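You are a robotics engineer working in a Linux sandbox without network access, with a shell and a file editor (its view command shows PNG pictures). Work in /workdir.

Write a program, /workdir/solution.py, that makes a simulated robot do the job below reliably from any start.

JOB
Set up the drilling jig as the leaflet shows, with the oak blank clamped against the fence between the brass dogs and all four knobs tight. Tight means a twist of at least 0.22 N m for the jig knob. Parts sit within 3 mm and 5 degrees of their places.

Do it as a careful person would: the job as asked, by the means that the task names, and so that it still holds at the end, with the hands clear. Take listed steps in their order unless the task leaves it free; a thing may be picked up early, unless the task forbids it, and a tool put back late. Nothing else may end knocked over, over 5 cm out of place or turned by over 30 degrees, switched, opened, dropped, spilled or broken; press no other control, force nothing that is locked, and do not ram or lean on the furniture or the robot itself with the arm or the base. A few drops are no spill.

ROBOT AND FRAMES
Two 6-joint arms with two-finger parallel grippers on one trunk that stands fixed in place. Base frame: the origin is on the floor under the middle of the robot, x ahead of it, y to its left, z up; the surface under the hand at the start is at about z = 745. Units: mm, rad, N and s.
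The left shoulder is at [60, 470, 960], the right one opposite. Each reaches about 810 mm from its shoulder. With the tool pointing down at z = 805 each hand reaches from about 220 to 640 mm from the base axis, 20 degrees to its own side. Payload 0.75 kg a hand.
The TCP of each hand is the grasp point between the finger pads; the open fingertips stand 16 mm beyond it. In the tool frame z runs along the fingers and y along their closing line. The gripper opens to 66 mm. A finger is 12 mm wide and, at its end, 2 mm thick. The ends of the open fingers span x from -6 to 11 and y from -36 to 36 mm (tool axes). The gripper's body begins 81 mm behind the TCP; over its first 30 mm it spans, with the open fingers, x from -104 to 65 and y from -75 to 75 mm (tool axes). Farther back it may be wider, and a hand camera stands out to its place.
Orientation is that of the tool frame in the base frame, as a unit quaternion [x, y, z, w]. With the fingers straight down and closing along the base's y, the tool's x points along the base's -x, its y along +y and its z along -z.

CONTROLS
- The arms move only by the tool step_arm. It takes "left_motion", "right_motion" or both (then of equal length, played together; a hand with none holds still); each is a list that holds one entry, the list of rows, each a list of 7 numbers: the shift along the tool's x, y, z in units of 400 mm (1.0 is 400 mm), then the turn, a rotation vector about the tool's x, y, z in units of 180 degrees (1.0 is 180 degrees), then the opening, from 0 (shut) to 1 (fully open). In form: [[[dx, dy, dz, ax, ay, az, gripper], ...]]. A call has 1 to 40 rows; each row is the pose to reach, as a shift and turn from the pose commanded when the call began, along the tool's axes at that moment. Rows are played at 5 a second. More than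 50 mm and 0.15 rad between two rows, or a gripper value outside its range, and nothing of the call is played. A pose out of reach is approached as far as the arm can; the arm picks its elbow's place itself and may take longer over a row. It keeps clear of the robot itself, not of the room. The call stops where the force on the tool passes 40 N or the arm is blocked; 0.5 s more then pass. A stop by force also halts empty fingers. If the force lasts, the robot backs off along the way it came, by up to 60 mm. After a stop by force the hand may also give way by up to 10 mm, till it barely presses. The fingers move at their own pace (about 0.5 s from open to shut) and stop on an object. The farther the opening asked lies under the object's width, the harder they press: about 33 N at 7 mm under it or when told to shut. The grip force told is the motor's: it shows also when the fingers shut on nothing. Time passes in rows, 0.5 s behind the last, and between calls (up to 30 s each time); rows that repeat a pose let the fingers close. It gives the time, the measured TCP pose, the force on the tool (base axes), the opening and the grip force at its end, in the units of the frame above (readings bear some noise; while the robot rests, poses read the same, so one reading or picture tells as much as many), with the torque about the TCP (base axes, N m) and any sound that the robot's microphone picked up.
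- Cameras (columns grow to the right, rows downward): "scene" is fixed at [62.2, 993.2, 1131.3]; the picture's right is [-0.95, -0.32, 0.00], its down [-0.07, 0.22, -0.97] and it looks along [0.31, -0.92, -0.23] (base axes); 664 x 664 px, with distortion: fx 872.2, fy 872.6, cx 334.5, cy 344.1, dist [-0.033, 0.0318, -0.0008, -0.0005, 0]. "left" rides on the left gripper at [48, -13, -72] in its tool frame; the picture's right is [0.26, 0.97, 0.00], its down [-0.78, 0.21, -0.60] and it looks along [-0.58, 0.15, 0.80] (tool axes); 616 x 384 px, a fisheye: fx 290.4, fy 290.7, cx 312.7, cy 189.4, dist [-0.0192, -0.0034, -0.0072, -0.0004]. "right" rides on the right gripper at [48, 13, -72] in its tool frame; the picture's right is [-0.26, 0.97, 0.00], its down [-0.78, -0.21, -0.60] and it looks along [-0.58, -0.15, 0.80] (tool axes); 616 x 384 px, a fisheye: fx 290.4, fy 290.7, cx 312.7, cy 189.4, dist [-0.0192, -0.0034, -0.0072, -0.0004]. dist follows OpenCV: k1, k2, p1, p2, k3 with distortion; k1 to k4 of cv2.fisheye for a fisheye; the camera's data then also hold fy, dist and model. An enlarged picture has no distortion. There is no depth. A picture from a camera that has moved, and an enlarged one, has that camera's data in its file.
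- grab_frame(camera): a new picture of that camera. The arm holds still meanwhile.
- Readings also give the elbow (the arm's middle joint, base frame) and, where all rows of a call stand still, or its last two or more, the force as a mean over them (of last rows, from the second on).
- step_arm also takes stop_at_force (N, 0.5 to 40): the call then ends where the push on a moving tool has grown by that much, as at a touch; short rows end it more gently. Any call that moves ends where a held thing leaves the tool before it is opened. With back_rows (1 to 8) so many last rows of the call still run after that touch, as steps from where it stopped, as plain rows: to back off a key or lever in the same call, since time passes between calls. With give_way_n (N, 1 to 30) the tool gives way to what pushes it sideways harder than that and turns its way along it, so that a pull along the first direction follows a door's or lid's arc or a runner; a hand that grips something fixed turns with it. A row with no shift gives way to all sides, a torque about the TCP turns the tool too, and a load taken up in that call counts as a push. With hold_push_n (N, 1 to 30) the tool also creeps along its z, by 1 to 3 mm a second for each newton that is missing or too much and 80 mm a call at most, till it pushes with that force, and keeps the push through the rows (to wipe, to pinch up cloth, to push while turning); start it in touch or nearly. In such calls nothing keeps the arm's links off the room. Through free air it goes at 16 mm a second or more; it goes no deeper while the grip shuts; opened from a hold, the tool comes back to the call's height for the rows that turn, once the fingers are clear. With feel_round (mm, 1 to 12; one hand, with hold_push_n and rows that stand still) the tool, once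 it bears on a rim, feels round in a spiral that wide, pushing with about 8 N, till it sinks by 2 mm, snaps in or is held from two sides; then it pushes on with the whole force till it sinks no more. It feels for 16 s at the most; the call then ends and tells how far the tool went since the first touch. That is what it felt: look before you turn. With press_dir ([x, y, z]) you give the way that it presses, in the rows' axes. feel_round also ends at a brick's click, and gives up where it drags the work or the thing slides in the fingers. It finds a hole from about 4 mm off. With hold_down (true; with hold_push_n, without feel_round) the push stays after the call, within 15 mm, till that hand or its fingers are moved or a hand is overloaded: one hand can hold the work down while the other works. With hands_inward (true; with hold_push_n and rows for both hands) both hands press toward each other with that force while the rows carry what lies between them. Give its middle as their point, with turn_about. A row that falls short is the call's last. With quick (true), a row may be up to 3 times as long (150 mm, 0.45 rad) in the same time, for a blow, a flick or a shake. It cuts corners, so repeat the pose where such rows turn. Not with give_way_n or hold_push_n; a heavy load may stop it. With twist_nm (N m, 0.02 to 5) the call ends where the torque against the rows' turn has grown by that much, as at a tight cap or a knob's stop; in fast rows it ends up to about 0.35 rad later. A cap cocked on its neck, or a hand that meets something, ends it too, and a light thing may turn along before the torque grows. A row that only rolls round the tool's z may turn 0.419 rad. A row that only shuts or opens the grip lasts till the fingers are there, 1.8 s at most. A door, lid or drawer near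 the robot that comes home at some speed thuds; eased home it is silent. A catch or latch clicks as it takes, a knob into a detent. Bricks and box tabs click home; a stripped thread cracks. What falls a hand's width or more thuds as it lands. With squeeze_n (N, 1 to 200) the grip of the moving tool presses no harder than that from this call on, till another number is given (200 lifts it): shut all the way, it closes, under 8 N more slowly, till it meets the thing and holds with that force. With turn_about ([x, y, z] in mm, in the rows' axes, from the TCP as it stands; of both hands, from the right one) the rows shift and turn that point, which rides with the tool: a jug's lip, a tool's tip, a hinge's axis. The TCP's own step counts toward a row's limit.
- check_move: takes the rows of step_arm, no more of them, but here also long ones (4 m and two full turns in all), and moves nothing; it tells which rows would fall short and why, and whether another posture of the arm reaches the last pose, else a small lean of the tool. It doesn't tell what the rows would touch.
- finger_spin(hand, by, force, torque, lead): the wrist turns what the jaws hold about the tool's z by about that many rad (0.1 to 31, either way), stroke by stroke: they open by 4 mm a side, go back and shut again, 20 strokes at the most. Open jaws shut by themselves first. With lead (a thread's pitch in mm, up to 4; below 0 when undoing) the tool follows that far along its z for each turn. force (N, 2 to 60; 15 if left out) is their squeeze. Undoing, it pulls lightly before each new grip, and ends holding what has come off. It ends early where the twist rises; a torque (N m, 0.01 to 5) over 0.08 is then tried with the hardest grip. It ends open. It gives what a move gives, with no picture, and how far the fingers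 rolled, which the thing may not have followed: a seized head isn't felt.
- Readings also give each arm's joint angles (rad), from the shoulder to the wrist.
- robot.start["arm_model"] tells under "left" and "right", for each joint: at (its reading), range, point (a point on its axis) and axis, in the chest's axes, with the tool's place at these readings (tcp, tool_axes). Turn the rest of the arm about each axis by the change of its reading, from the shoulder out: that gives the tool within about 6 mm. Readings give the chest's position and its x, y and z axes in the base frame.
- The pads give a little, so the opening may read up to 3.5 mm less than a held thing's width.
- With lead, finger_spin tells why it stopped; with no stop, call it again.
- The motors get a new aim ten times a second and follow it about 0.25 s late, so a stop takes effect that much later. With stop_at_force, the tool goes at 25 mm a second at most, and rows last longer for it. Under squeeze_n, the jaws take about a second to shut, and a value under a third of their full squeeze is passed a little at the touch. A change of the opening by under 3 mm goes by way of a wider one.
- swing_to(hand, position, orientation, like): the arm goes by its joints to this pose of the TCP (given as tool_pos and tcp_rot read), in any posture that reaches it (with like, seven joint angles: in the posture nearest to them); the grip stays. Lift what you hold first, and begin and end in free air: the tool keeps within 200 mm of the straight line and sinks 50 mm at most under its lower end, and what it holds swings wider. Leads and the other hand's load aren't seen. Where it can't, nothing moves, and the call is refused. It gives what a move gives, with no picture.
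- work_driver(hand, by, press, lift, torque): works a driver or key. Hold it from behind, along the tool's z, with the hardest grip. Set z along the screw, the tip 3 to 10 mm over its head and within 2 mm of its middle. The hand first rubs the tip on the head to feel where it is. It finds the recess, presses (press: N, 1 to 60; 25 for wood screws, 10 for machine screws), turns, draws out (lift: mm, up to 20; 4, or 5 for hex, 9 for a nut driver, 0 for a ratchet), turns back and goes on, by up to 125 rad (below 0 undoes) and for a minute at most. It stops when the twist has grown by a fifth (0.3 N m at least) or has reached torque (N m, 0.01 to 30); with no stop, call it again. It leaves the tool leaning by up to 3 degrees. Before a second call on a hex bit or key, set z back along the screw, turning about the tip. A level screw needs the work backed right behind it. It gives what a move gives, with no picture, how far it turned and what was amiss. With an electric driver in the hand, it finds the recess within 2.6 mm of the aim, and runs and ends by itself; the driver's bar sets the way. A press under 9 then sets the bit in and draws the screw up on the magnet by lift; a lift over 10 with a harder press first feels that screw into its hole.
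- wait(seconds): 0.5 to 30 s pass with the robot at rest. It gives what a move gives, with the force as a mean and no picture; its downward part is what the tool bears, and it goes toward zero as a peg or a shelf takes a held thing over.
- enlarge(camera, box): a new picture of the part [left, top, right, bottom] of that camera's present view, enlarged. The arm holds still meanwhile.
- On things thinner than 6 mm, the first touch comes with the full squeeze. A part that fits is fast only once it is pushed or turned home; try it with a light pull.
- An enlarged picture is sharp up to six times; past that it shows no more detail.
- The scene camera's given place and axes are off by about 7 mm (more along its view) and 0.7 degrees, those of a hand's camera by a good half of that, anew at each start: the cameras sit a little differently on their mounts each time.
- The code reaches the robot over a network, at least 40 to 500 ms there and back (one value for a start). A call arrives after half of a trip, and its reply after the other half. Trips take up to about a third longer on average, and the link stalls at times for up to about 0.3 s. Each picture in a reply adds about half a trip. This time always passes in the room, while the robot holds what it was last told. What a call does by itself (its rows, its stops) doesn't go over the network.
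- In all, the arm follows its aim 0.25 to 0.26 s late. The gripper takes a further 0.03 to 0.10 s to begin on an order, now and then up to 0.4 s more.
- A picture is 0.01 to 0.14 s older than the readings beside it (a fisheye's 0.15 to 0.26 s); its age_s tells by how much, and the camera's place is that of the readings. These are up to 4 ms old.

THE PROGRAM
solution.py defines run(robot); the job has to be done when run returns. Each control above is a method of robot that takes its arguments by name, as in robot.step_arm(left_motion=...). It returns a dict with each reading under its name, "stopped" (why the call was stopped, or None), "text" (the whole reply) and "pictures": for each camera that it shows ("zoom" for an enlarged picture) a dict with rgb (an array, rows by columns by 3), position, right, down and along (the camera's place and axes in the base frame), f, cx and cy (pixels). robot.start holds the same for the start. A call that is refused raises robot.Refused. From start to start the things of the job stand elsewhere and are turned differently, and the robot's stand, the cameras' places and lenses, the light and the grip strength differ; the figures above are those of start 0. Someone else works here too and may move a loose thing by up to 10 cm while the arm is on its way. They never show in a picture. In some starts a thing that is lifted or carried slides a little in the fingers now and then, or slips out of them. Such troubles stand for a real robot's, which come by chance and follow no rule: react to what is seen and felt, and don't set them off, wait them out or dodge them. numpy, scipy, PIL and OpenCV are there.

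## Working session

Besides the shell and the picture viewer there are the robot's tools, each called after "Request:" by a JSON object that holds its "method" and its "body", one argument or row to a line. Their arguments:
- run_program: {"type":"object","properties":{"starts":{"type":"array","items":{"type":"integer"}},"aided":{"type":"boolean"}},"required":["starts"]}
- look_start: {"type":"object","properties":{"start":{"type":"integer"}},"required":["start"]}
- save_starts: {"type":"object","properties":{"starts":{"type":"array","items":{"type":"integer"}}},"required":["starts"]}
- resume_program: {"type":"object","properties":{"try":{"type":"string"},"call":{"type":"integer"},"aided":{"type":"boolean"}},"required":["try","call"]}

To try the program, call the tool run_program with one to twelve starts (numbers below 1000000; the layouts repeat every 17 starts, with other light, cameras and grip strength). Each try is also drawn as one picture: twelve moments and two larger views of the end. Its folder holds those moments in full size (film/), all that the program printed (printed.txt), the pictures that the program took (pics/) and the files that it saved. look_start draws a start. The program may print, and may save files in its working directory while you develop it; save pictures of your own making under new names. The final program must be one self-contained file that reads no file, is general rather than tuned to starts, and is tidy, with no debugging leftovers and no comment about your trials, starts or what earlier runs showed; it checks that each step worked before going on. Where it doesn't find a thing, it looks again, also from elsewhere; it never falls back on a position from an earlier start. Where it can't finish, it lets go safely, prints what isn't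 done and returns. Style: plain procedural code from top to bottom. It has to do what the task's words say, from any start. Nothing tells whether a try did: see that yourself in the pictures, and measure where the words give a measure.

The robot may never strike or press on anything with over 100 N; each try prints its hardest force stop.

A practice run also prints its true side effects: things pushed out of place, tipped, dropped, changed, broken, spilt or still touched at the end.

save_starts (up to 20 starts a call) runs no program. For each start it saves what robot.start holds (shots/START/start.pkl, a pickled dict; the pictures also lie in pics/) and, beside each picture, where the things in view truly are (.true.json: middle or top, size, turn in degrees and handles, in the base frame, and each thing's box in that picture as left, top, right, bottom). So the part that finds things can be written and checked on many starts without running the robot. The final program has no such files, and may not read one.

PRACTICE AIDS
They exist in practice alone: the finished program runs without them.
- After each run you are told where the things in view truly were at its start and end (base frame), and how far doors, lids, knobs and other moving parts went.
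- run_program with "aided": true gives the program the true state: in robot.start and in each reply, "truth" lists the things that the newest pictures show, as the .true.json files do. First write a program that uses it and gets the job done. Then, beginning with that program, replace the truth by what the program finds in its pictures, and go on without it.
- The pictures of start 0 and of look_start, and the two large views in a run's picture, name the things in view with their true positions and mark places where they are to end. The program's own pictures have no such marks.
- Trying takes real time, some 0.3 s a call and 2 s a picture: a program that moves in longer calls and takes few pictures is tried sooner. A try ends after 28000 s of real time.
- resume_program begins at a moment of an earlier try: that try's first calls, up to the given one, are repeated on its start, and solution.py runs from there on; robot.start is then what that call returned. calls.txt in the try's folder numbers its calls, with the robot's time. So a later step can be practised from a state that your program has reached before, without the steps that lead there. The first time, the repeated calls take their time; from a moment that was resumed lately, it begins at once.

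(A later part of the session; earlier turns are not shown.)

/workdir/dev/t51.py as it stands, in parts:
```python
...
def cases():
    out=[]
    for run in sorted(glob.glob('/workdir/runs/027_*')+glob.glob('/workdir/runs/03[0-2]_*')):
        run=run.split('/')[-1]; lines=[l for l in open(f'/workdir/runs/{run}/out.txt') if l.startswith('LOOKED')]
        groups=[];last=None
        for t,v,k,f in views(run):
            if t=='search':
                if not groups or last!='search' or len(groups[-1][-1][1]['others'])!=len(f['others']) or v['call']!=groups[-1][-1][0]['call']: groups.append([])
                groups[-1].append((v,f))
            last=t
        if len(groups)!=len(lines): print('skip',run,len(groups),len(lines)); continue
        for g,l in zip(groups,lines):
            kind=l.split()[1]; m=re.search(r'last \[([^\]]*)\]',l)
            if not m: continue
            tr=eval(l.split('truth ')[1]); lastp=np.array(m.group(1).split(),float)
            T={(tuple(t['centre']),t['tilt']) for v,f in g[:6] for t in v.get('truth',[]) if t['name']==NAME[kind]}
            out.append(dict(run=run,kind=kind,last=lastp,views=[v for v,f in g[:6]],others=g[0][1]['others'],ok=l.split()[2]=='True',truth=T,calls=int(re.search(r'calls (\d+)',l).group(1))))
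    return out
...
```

View /workdir/v/a.png

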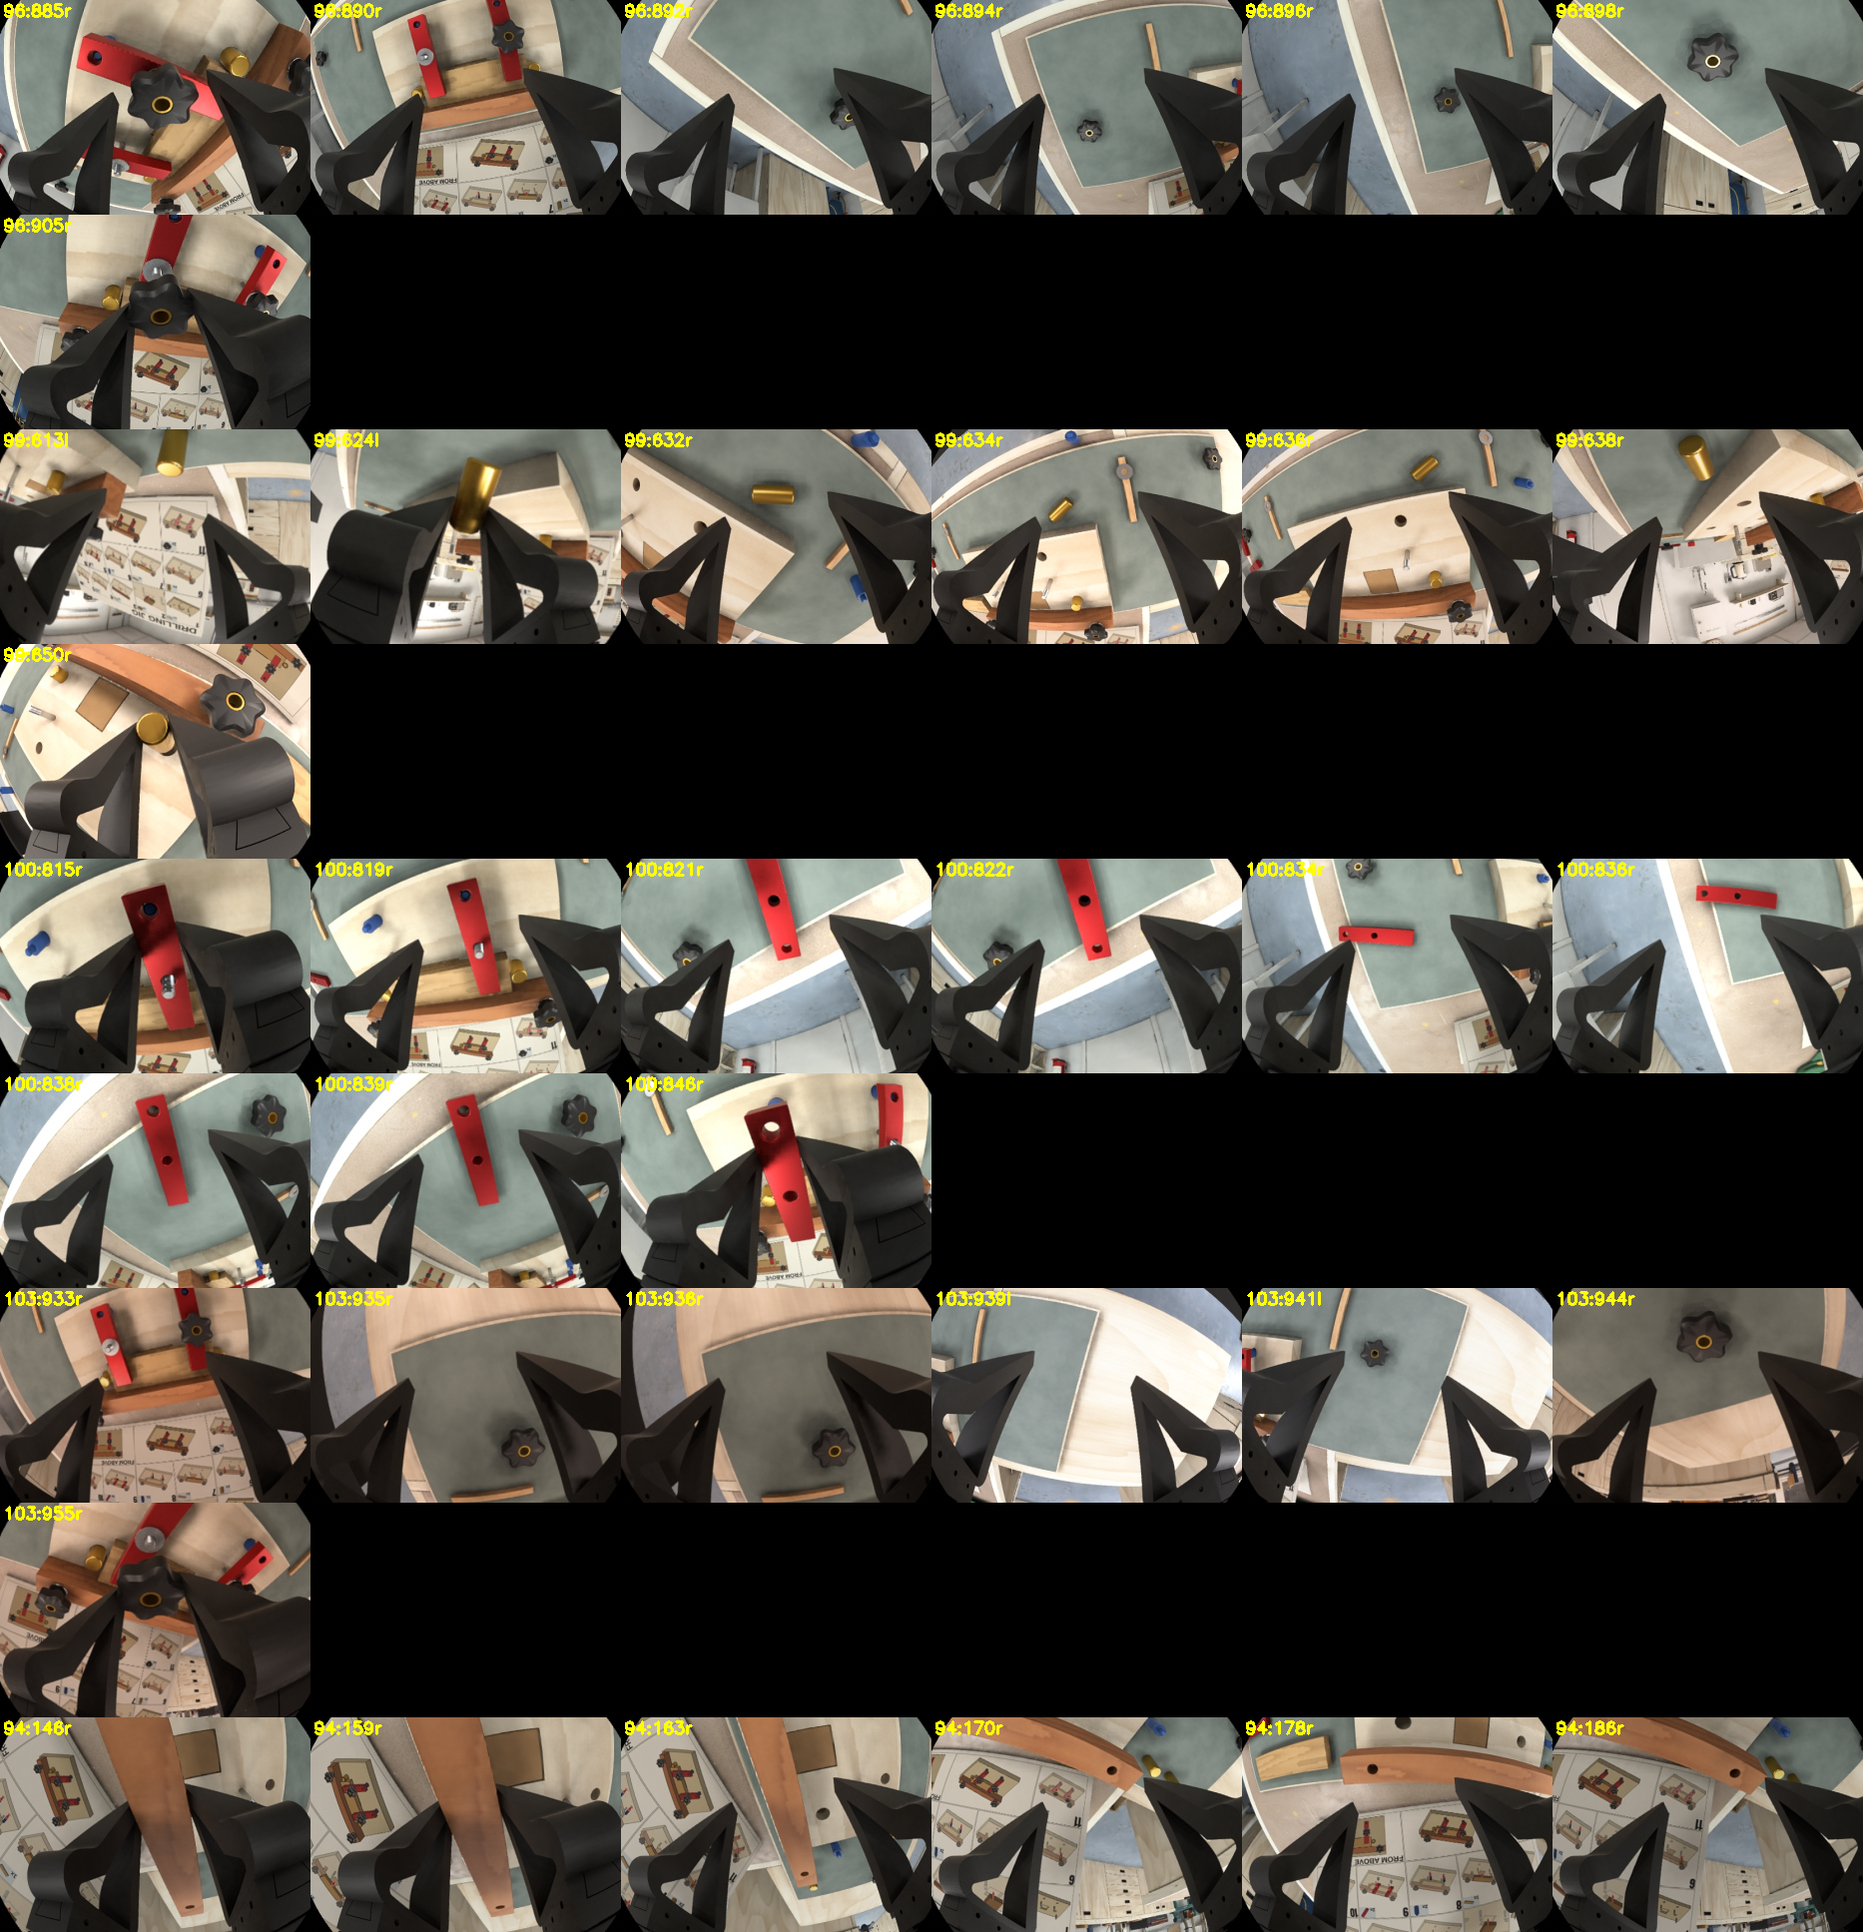

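```bash
cd /workdir; grep -H "LOOKED\|STEP FAILED" runs/031_*/out.txt runs/030_*/out.txt | sed 's#runs/##; s#/out.txt##' | cut -c1-210; grep -l "DROPPING=True" runs/03[01]_*/solution.py | wc -l
```

```text
031_start58:LOOKED knob True last [318.  107.3 755.9] calls 5 17s truth []
031_start58:LOOKED knob True last [ 445.7 -341.9  866.9] calls 4 5s truth []
031_start61:LOOKED fence True last [ 547.2 -155.6  879.8] calls 4 15s truth []
031_start61:LOOKED fence True last [ 601.2 -166.2  847.2] calls 12 46s truth []
031_start62:LOOKED fence True last [ 589.8 -321.4  817.8] calls 4 17s truth []
031_start63:LOOKED dog True last [492.9 -82.  784.9] calls 4 9s truth []
031_start63:LOOKED dog True last [480.3 -64.5 788.1] calls 4 9s truth []
031_start64:LOOKED washer True last [ 334.8 -235.8  772.8] calls 4 13s truth []
031_start65:LOOKED insert True last [ 455.2 -221.   785.7] calls 4 13s truth []
031_start66:LOOKED fence True last [ 587.8 -118.3  818.2] calls 4 14s truth []
031_start67:LOOKED dog True last [348.5 -25.6 873.8] calls 6 20s truth []
031_start68:LOOKED knob True last [ 322.3 -448.8  755.3] calls 4 9s truth []
031_start68:LOOKED arm True last [ 375.2 -589.   744.6] calls 4 11s truth []
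031_start68:LOOKED arm True last [ 378.7 -605.8  745.3] calls 4 12s truth []
031_start69:LOOKED fence True last [ 472.  -203.5  879.6] calls 4 19s truth []
031_start69:LOOKED washer True last [ 329.3 -479.6  770.7] calls 4 9s truth []
030_start46:LOOKED insert True last [ 498.3 -171.4  775.7] calls 4 9s truth [([500.0, -170.0, 785.0], 22)]
030_start46:LOOKED washer True last [460.9  -6.3 867.4] calls 6 17s truth [([415.0, 17.0, 757.0], 0)]
030_start46:LOOKED knob True last [ 466.7 -375.9  867.4] calls 63 244s truth [([434.0, -408.0, 774.0], 90)]
030_start46:LOOKED knob True last [ 423.  -416.3  773.2] calls 63 214s truth [([434.0, -408.0, 774.0], 90)]
030_start46:LOOKED knob False last [ 423.2 -399.1  773.1] calls 63 227s truth [([434.0, -408.0, 774.0], 90)]
030_start46:STEP FAILED 5 knob Budget()
030_start46:STEP FAILED 6 dog GaveUp('the plate is not to be seen')
030_start46:STEP FAILED 7 dog GaveUp('the plate is not to be seen')
030_start47:LOOKED insert True last [462.1 -34.  890.6] calls 6 19s truth [([411.0, -38.0, 795.0], 0)]
030_start47:LOOKED washer True last [519.6  81.4 826.5] calls 4 15s truth [([470.0, 79.0, 787.0], 0)]
030_start47:LOOKED washer True last [457.4 210.9 774.8] calls 4 12s truth [([451.0, 210.0, 757.0], 0)]
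030_start47:LOOKED washer True last [ 529.6 -158.6  826.5] calls 4 7s truth [([499.0, -213.0, 757.0], 180)]
030_start47:LOOKED knob True last [ 504.3 -200.1  874. ] calls 4 7s truth [([476.0, -234.0, 767.0], 0)]
030_start47:LOOKED dog True last [321.6 -16.3 788. ] calls 5 10s truth []
030_start47:LOOKED post True last [481.8   7.6 901. ] calls 33 64s truth [([297.0, -81.0, 764.0], 90)]
030_start47:LOOKED knob True last [374.4 132.4 851.1] calls 4 4s truth [([338.0, 186.0, 767.0], 0)]
030_start48:LOOKED washer True last [578.5 -91.5 884.1] calls 4 10s truth [([530.0, -57.0, 757.0], 180)]
030_start48:LOOKED washer True last [ 566.3 -365.6  893.2] calls 4 9s truth [([530.0, -57.0, 757.0], 180), ([510.0, -395.0, 757.0], 0)]
030_start48:LOOKED washer True last [ 515.7 -398.1  754.5] calls 4 14s truth [([530.0, -57.0, 757.0], 180), ([458.0, -430.0, 757.0], 0)]
030_start48:LOOKED knob True last [396.9  51.1 854.2] calls 5 12s truth [([364.0, 61.0, 767.0], 0)]
030_start48:LOOKED knob True last [ 544.6 -413.1  864.3] calls 4 14s truth [([490.0, -451.0, 767.0], 0)]
030_start48:LOOKED blank True last [ 551.3 -222.9  790.5] calls 4 9s truth [([536.0, -264.0, 812.0], 105)]
030_start48:LOOKED post True last [ 377.8 -108.5  839.7] calls 4 6s truth [([313.0, -80.0, 778.0], 0)]
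030_start48:LOOKED arm True last [ 401.4 -640.9  918.4] calls 4 8s truth [([395.0, -675.0, 752.0], 0)]
030_start48:LOOKED washer True last [361.  -44.1 771.1] calls 6 17s truth [([530.0, -57.0, 757.0], 179), ([576.0, -329.0, 823.0], 0), ([555.0, -90.0, 825.0], 0), ([362.0, -49.0, 757.0], 0)]
030_start48:STEP FAILED 13 washer GaveUp('the plate is not to be seen')
030_start48:STEP FAILED 14 washer GaveUp('the plate is not to be seen')
030_start48:STEP FAILED 15 knob GaveUp('the blank has left its place')
030_start49:LOOKED fence True last [ 382.1 -115.2  972.4] calls 4 13s truth [([371.0, -115.0, 770.0], 90)]
030_start49:LOOKED fence True last [369.7 -89.3 756. ] calls 4 11s truth [([400.0, -89.0, 770.0], 90)]
030_start49:STEP FAILED 1 fence GaveUp('it is not to be seen, or no hand can take it to its place')
030_start49:LOOKED washer False last [585.5   0.9 822.5] calls 66 215s truth [([591.0, 0.0, 787.0], 0)]
030_start49:LOOKED washer True last [586.2   1.  826.2] calls 5 15s truth [([590.0, 0.0, 789.0], 0), ([590.0, 0.0, 787.0], 0)]
030_start49:LOOKED washer True last [585.4   2.4 826.6] calls 5 12s truth [([588.0, 2.0, 789.0], 0), ([589.0, 2.0, 787.0], 0)]
030_start49:STEP FAILED 2 washer Budget()
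030_start49:LOOKED washer False last [583.8   2.8 825.3] calls 66 176s truth [([588.0, 2.0, 789.0], 0), ([589.0, 2.0, 791.0], 0), ([589.0, 2.0, 787.0], 0)]
030_start49:LOOKED washer False last [ 587.1 -237.7  821.2] calls 63 185s truth [([588.0, 2.0, 789.0], 0), ([589.0, 1.0, 791.0], 0), ([589.0, 2.0, 787.0], 0), ([591.0, -238.0, 787.0], 0)]
030_start49:LOOKED washer True last False calls 17 48s truth [([588.0, 2.0, 789.0], 0), ([589.0, 1.0, 791.0], 0), ([589.0, 2.0, 787.0], 0), ([591.0, -238.0, 787.0], 0)]
030_start49:LOOKED washer True last False calls 18 42s truth [([588.0, 2.0, 789.0], 0), ([589.0, 1.0, 791.0], 0), ([589.0, 2.0, 787.0], 0), ([591.0, -238.0, 787.0], 0)]
030_start49:STEP FAILED 3 washer Budget()
030_start50:LOOKED washer True last [ 568.4 -192.8  874.7] calls 4 7s truth [([531.0, -201.0, 787.0], 0)]
030_start50:LOOKED washer True last [ 528.3 -201.   785.9] calls 4 8s truth [([531.0, -198.0, 787.0], 0)]
030_start50:LOOKED knob True last [569.5  57.6 880.9] calls 4 22s truth [([540.0, 61.0, 801.0], 55)]
030_start50:LOOKED knob True last [542.4  65.9 793.5] calls 50 151s truth [([545.0, 62.0, 801.0], 55)]
030_start50:STEP FAILED 4 knob Budget()
030_start50:LOOKED knob True last [429.  -34.6 853.7] calls 6 13s truth [([373.0, 2.0, 767.0], 0)]
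030_start50:LOOKED dog True last [558.6  64.9 877.7] calls 4 6s truth [([581.0, 132.0, 776.0], 0)]
030_start50:LOOKED arm True last [ 498.9 -165.7  919.5] calls 4 12s truth [([499.0, -191.0, 793.0], 0)]
030_start50:LOOKED washer True last [ 472.8 -188.5  877.6] calls 4 6s truth [([445.0, -237.0, 757.0], 0)]
030_start50:LOOKED washer True last [ 441.6 -237.4  754.5] calls 4 7s truth [([433.0, -239.0, 757.0], 180)]
030_start51:LOOKED insert True last [502.3 -96.6 827.4] calls 4 11s truth [([483.0, -39.0, 795.0], 0)]
030_start51:LOOKED fence True last [ 325.2 -168.8  755.5] calls 4 11s truth [([322.0, -171.0, 774.0], 0)]
030_start51:LOOKED knob True last [ 451.6 -388.8  857.8] calls 4 6s truth [([399.0, -419.0, 767.0], 0)]
030_start51:LOOKED post True last [ 405.3 -223.2  768. ] calls 4 7s truth [([400.0, -239.0, 794.0], 89)]
030_start51:LOOKED washer True last [ 452.2 -113.1  822.5] calls 4 9s truth [([434.0, -91.0, 787.0], 0)]
030_start51:LOOKED washer True last [ 428.1 -295.5  878.2] calls 4 7s truth [([390.0, -347.0, 757.0], 0)]
030_start51:LOOKED knob True last [ 414.7 -458.5  845.9] calls 4 4s truth []
030_start52:LOOKED washer True last [473.2 -37.9 848.3] calls 6 15s truth [([426.0, 10.0, 757.0], 180)]
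030_start52:LOOKED blank True last [ 586.8 -496.8  911.6] calls 4 9s truth [([593.0, -508.0, 765.0], 0)]
030_start52:LOOKED arm True last [ 502.6 -356.1  911.7] calls 4 12s truth [([503.0, -378.0, 790.0], 27)]
030_start52:LOOKED washer True last [ 493.3 -222.1  884.3] calls 4 9s truth [([426.0, 10.0, 757.0], 180), ([481.0, -270.0, 819.0], 0)]
030_start52:STEP FAILED 14 washer GaveUp('it is not to be seen, or no hand can take it to its place')
030_start52:LOOKED knob True last [ 514.5 -227.1  876.3] calls 4 23s truth []
030_start52:LOOKED knob True last [421.5  50.8 910.4] calls 5 22s truth []
030_start53:LOOKED insert True last [417.8  -6.8 814.9] calls 5 15s truth []
030_start53:LOOKED washer True last [406.8  74.  850.9] calls 5 14s truth [([356.0, 111.0, 757.0], 180)]
030_start53:LOOKED washer True last [362.1 108.8 759.9] calls 4 9s truth [([356.0, 111.0, 757.0], 180)]
030_start53:LOOKED washer True last [ 282.6 -122.6  772.2] calls 4 11s truth [([283.0, -121.0, 757.0], 0)]
030_start53:LOOKED knob True last [ 514.7 -266.8  875.9] calls 4 30s truth [([472.0, -293.0, 767.0], 0)]
030_start53:LOOKED post True last [490.5  19.6 864.8] calls 5 10s truth [([522.0, 62.0, 778.0], 0)]
030_start53:LOOKED post True last [ 354.4 -123.4  834.5] calls 4 6s truth [([307.0, -76.0, 778.0], 0)]
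030_start53:LOOKED washer True last [ 437.8 -193.6  880.1] calls 4 10s truth [([408.0, -229.0, 787.0], 0)]
030_start53:LOOKED knob True last [418.9 141.  853.6] calls 4 12s truth []
030_start53:LOOKED knob True last [410.  163.9 763.7] calls 4 12s truth [([402.0, 190.0, 767.0], 180)]
030_start54:LOOKED knob True last [471.2  18.9 867.3] calls 6 14s truth [([412.0, 59.0, 767.0], 0)]
030_start54:LOOKED dog True last [420.  -48.3 842.8] calls 4 8s truth [([331.0, -37.0, 766.0], 90)]
030_start54:LOOKED post True last [ 378.5 -226.8  866.4] calls 4 12s truth [([354.0, -231.0, 776.0], 49)]
030_start54:STEP FAILED 10 post GaveUp('it is not to be seen, or no hand can take it to its place')
030_start54:LOOKED washer True last [426.1 -75.1 877.6] calls 4 9s truth [([386.0, -31.0, 787.0], 0)]
030_start54:LOOKED washer True last [ 437.1 -243.6  883.5] calls 4 13s truth [([405.0, -286.0, 787.0], 0)]
030_start54:LOOKED knob True last [ 412.3 -458.1  841.7] calls 4 5s truth []
030_start55:LOOKED washer True last [ 546.1 -196.   871.3] calls 4 7s truth [([492.0, -213.0, 787.0], 0)]
030_start55:LOOKED knob True last [432.4 149.1 870.9] calls 12 52s truth [([344.0, 157.0, 774.0], 158)]
030_start55:LOOKED knob True last [572.5 117.9 769.3] calls 29 136s truth [([344.0, 157.0, 774.0], 158)]
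030_start55:LOOKED blank True last [ 589.  -300.8  906.2] calls 4 10s truth [([582.0, -352.0, 765.0], 0)]
030_start55:LOOKED post True last [485.6 112.5 881.1] calls 4 11s truth [([475.0, 121.0, 764.0], 90)]
030_start55:LOOKED washer True last [481.    9.8 869.2] calls 5 14s truth [([449.0, 41.0, 787.0], 0)]
030_start55:LOOKED knob True last [ 461.6 -346.8  840.9] calls 4 11s truth []
030_start56:LOOKED washer True last [461.1  81.2 867.1] calls 4 10s truth [([407.0, 107.0, 757.0], 0)]
030_start56:LOOKED knob True last [ 503.9 -229.   870.3] calls 4 15s truth [([468.0, -255.0, 769.0], 9)]
030_start56:LOOKED dog True last [383.5 -11.5 848.2] calls 6 18s truth [([316.0, 13.0, 766.0], 90)]
030_start56:LOOKED arm True last [ 510.7 -166.2  916. ] calls 4 11s truth [([415.0, -275.0, 768.0], 175)]
030_start56:STEP FAILED 11 arm Budget()
030_start56:STEP FAILED 12 arm Budget()
030_start56:LOOKED washer True last [396.7  38.6 864.5] calls 5 9s truth [([356.0, 80.0, 757.0], 0)]
030_start56:LOOKED washer True last [454.1 -15.9 820.7] calls 16 27s truth [([449.0, -14.0, 787.0], 0)]
030_start56:LOOKED washer True last [453.1 -15.7 785.9] calls 6 11s truth [([531.0, 50.0, 823.0], 0), ([442.0, -19.0, 787.0], 0)]
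030_start56:LOOKED washer True last [445.8 -20.4 785.9] calls 6 11s truth [([531.0, 49.0, 823.0], 0), ([442.0, -19.0, 787.0], 0)]
030_start56:LOOKED washer True last [446.5 -20.8 785.6] calls 6 10s truth [([532.0, 50.0, 823.0], 0), ([442.0, -19.0, 787.0], 0)]
030_start56:LOOKED washer False last [446.7 -20.8 820.8] calls 67 147s truth [([442.0, -20.0, 787.0], 0)]
030_start56:STEP FAILED 13 washer Budget()
030_start57:LOOKED fence True last [ 592.8 -169.9  786. ] calls 4 9s truth [([541.0, -129.0, 804.0], 0)]
030_start57:LOOKED washer True last [ 593.2 -290.8  826.5] calls 4 7s truth [([542.0, -307.0, 787.0], 180)]
030_start57:LOOKED washer True last [ 544.8 -306.8  786.1] calls 4 12s truth [([544.0, -315.0, 787.0], 180)]
030_start57:LOOKED post True last [581.3 127.  828.1] calls 4 7s truth [([587.0, 184.0, 778.0], 0)]
030_start57:LOOKED washer True last [ 439.2 -317.4  872.9] calls 4 8s truth [([396.0, -353.0, 757.0], 0)]
030_start57:LOOKED knob True last [443.  -73.9 856.1] calls 4 34s truth []
030_start57:LOOKED knob True last [398.6 -50.6 755.5] calls 4 31s truth []
030_start57:LOOKED knob True last [446.7  -1.4 769.3] calls 5 28s truth []
030_start57:LOOKED knob False last [ 402.6 -132.7  778.6] calls 63 235s truth []
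030_start57:LOOKED knob True last False calls 18 37s truth []
030_start57:LOOKED knob True last [ 447.8 -453.8  828.8] calls 4 11s truth []
12
```

```bash
cd /workdir; cmp solution.py bak/final_042.py && echo same
```

```text
same
```

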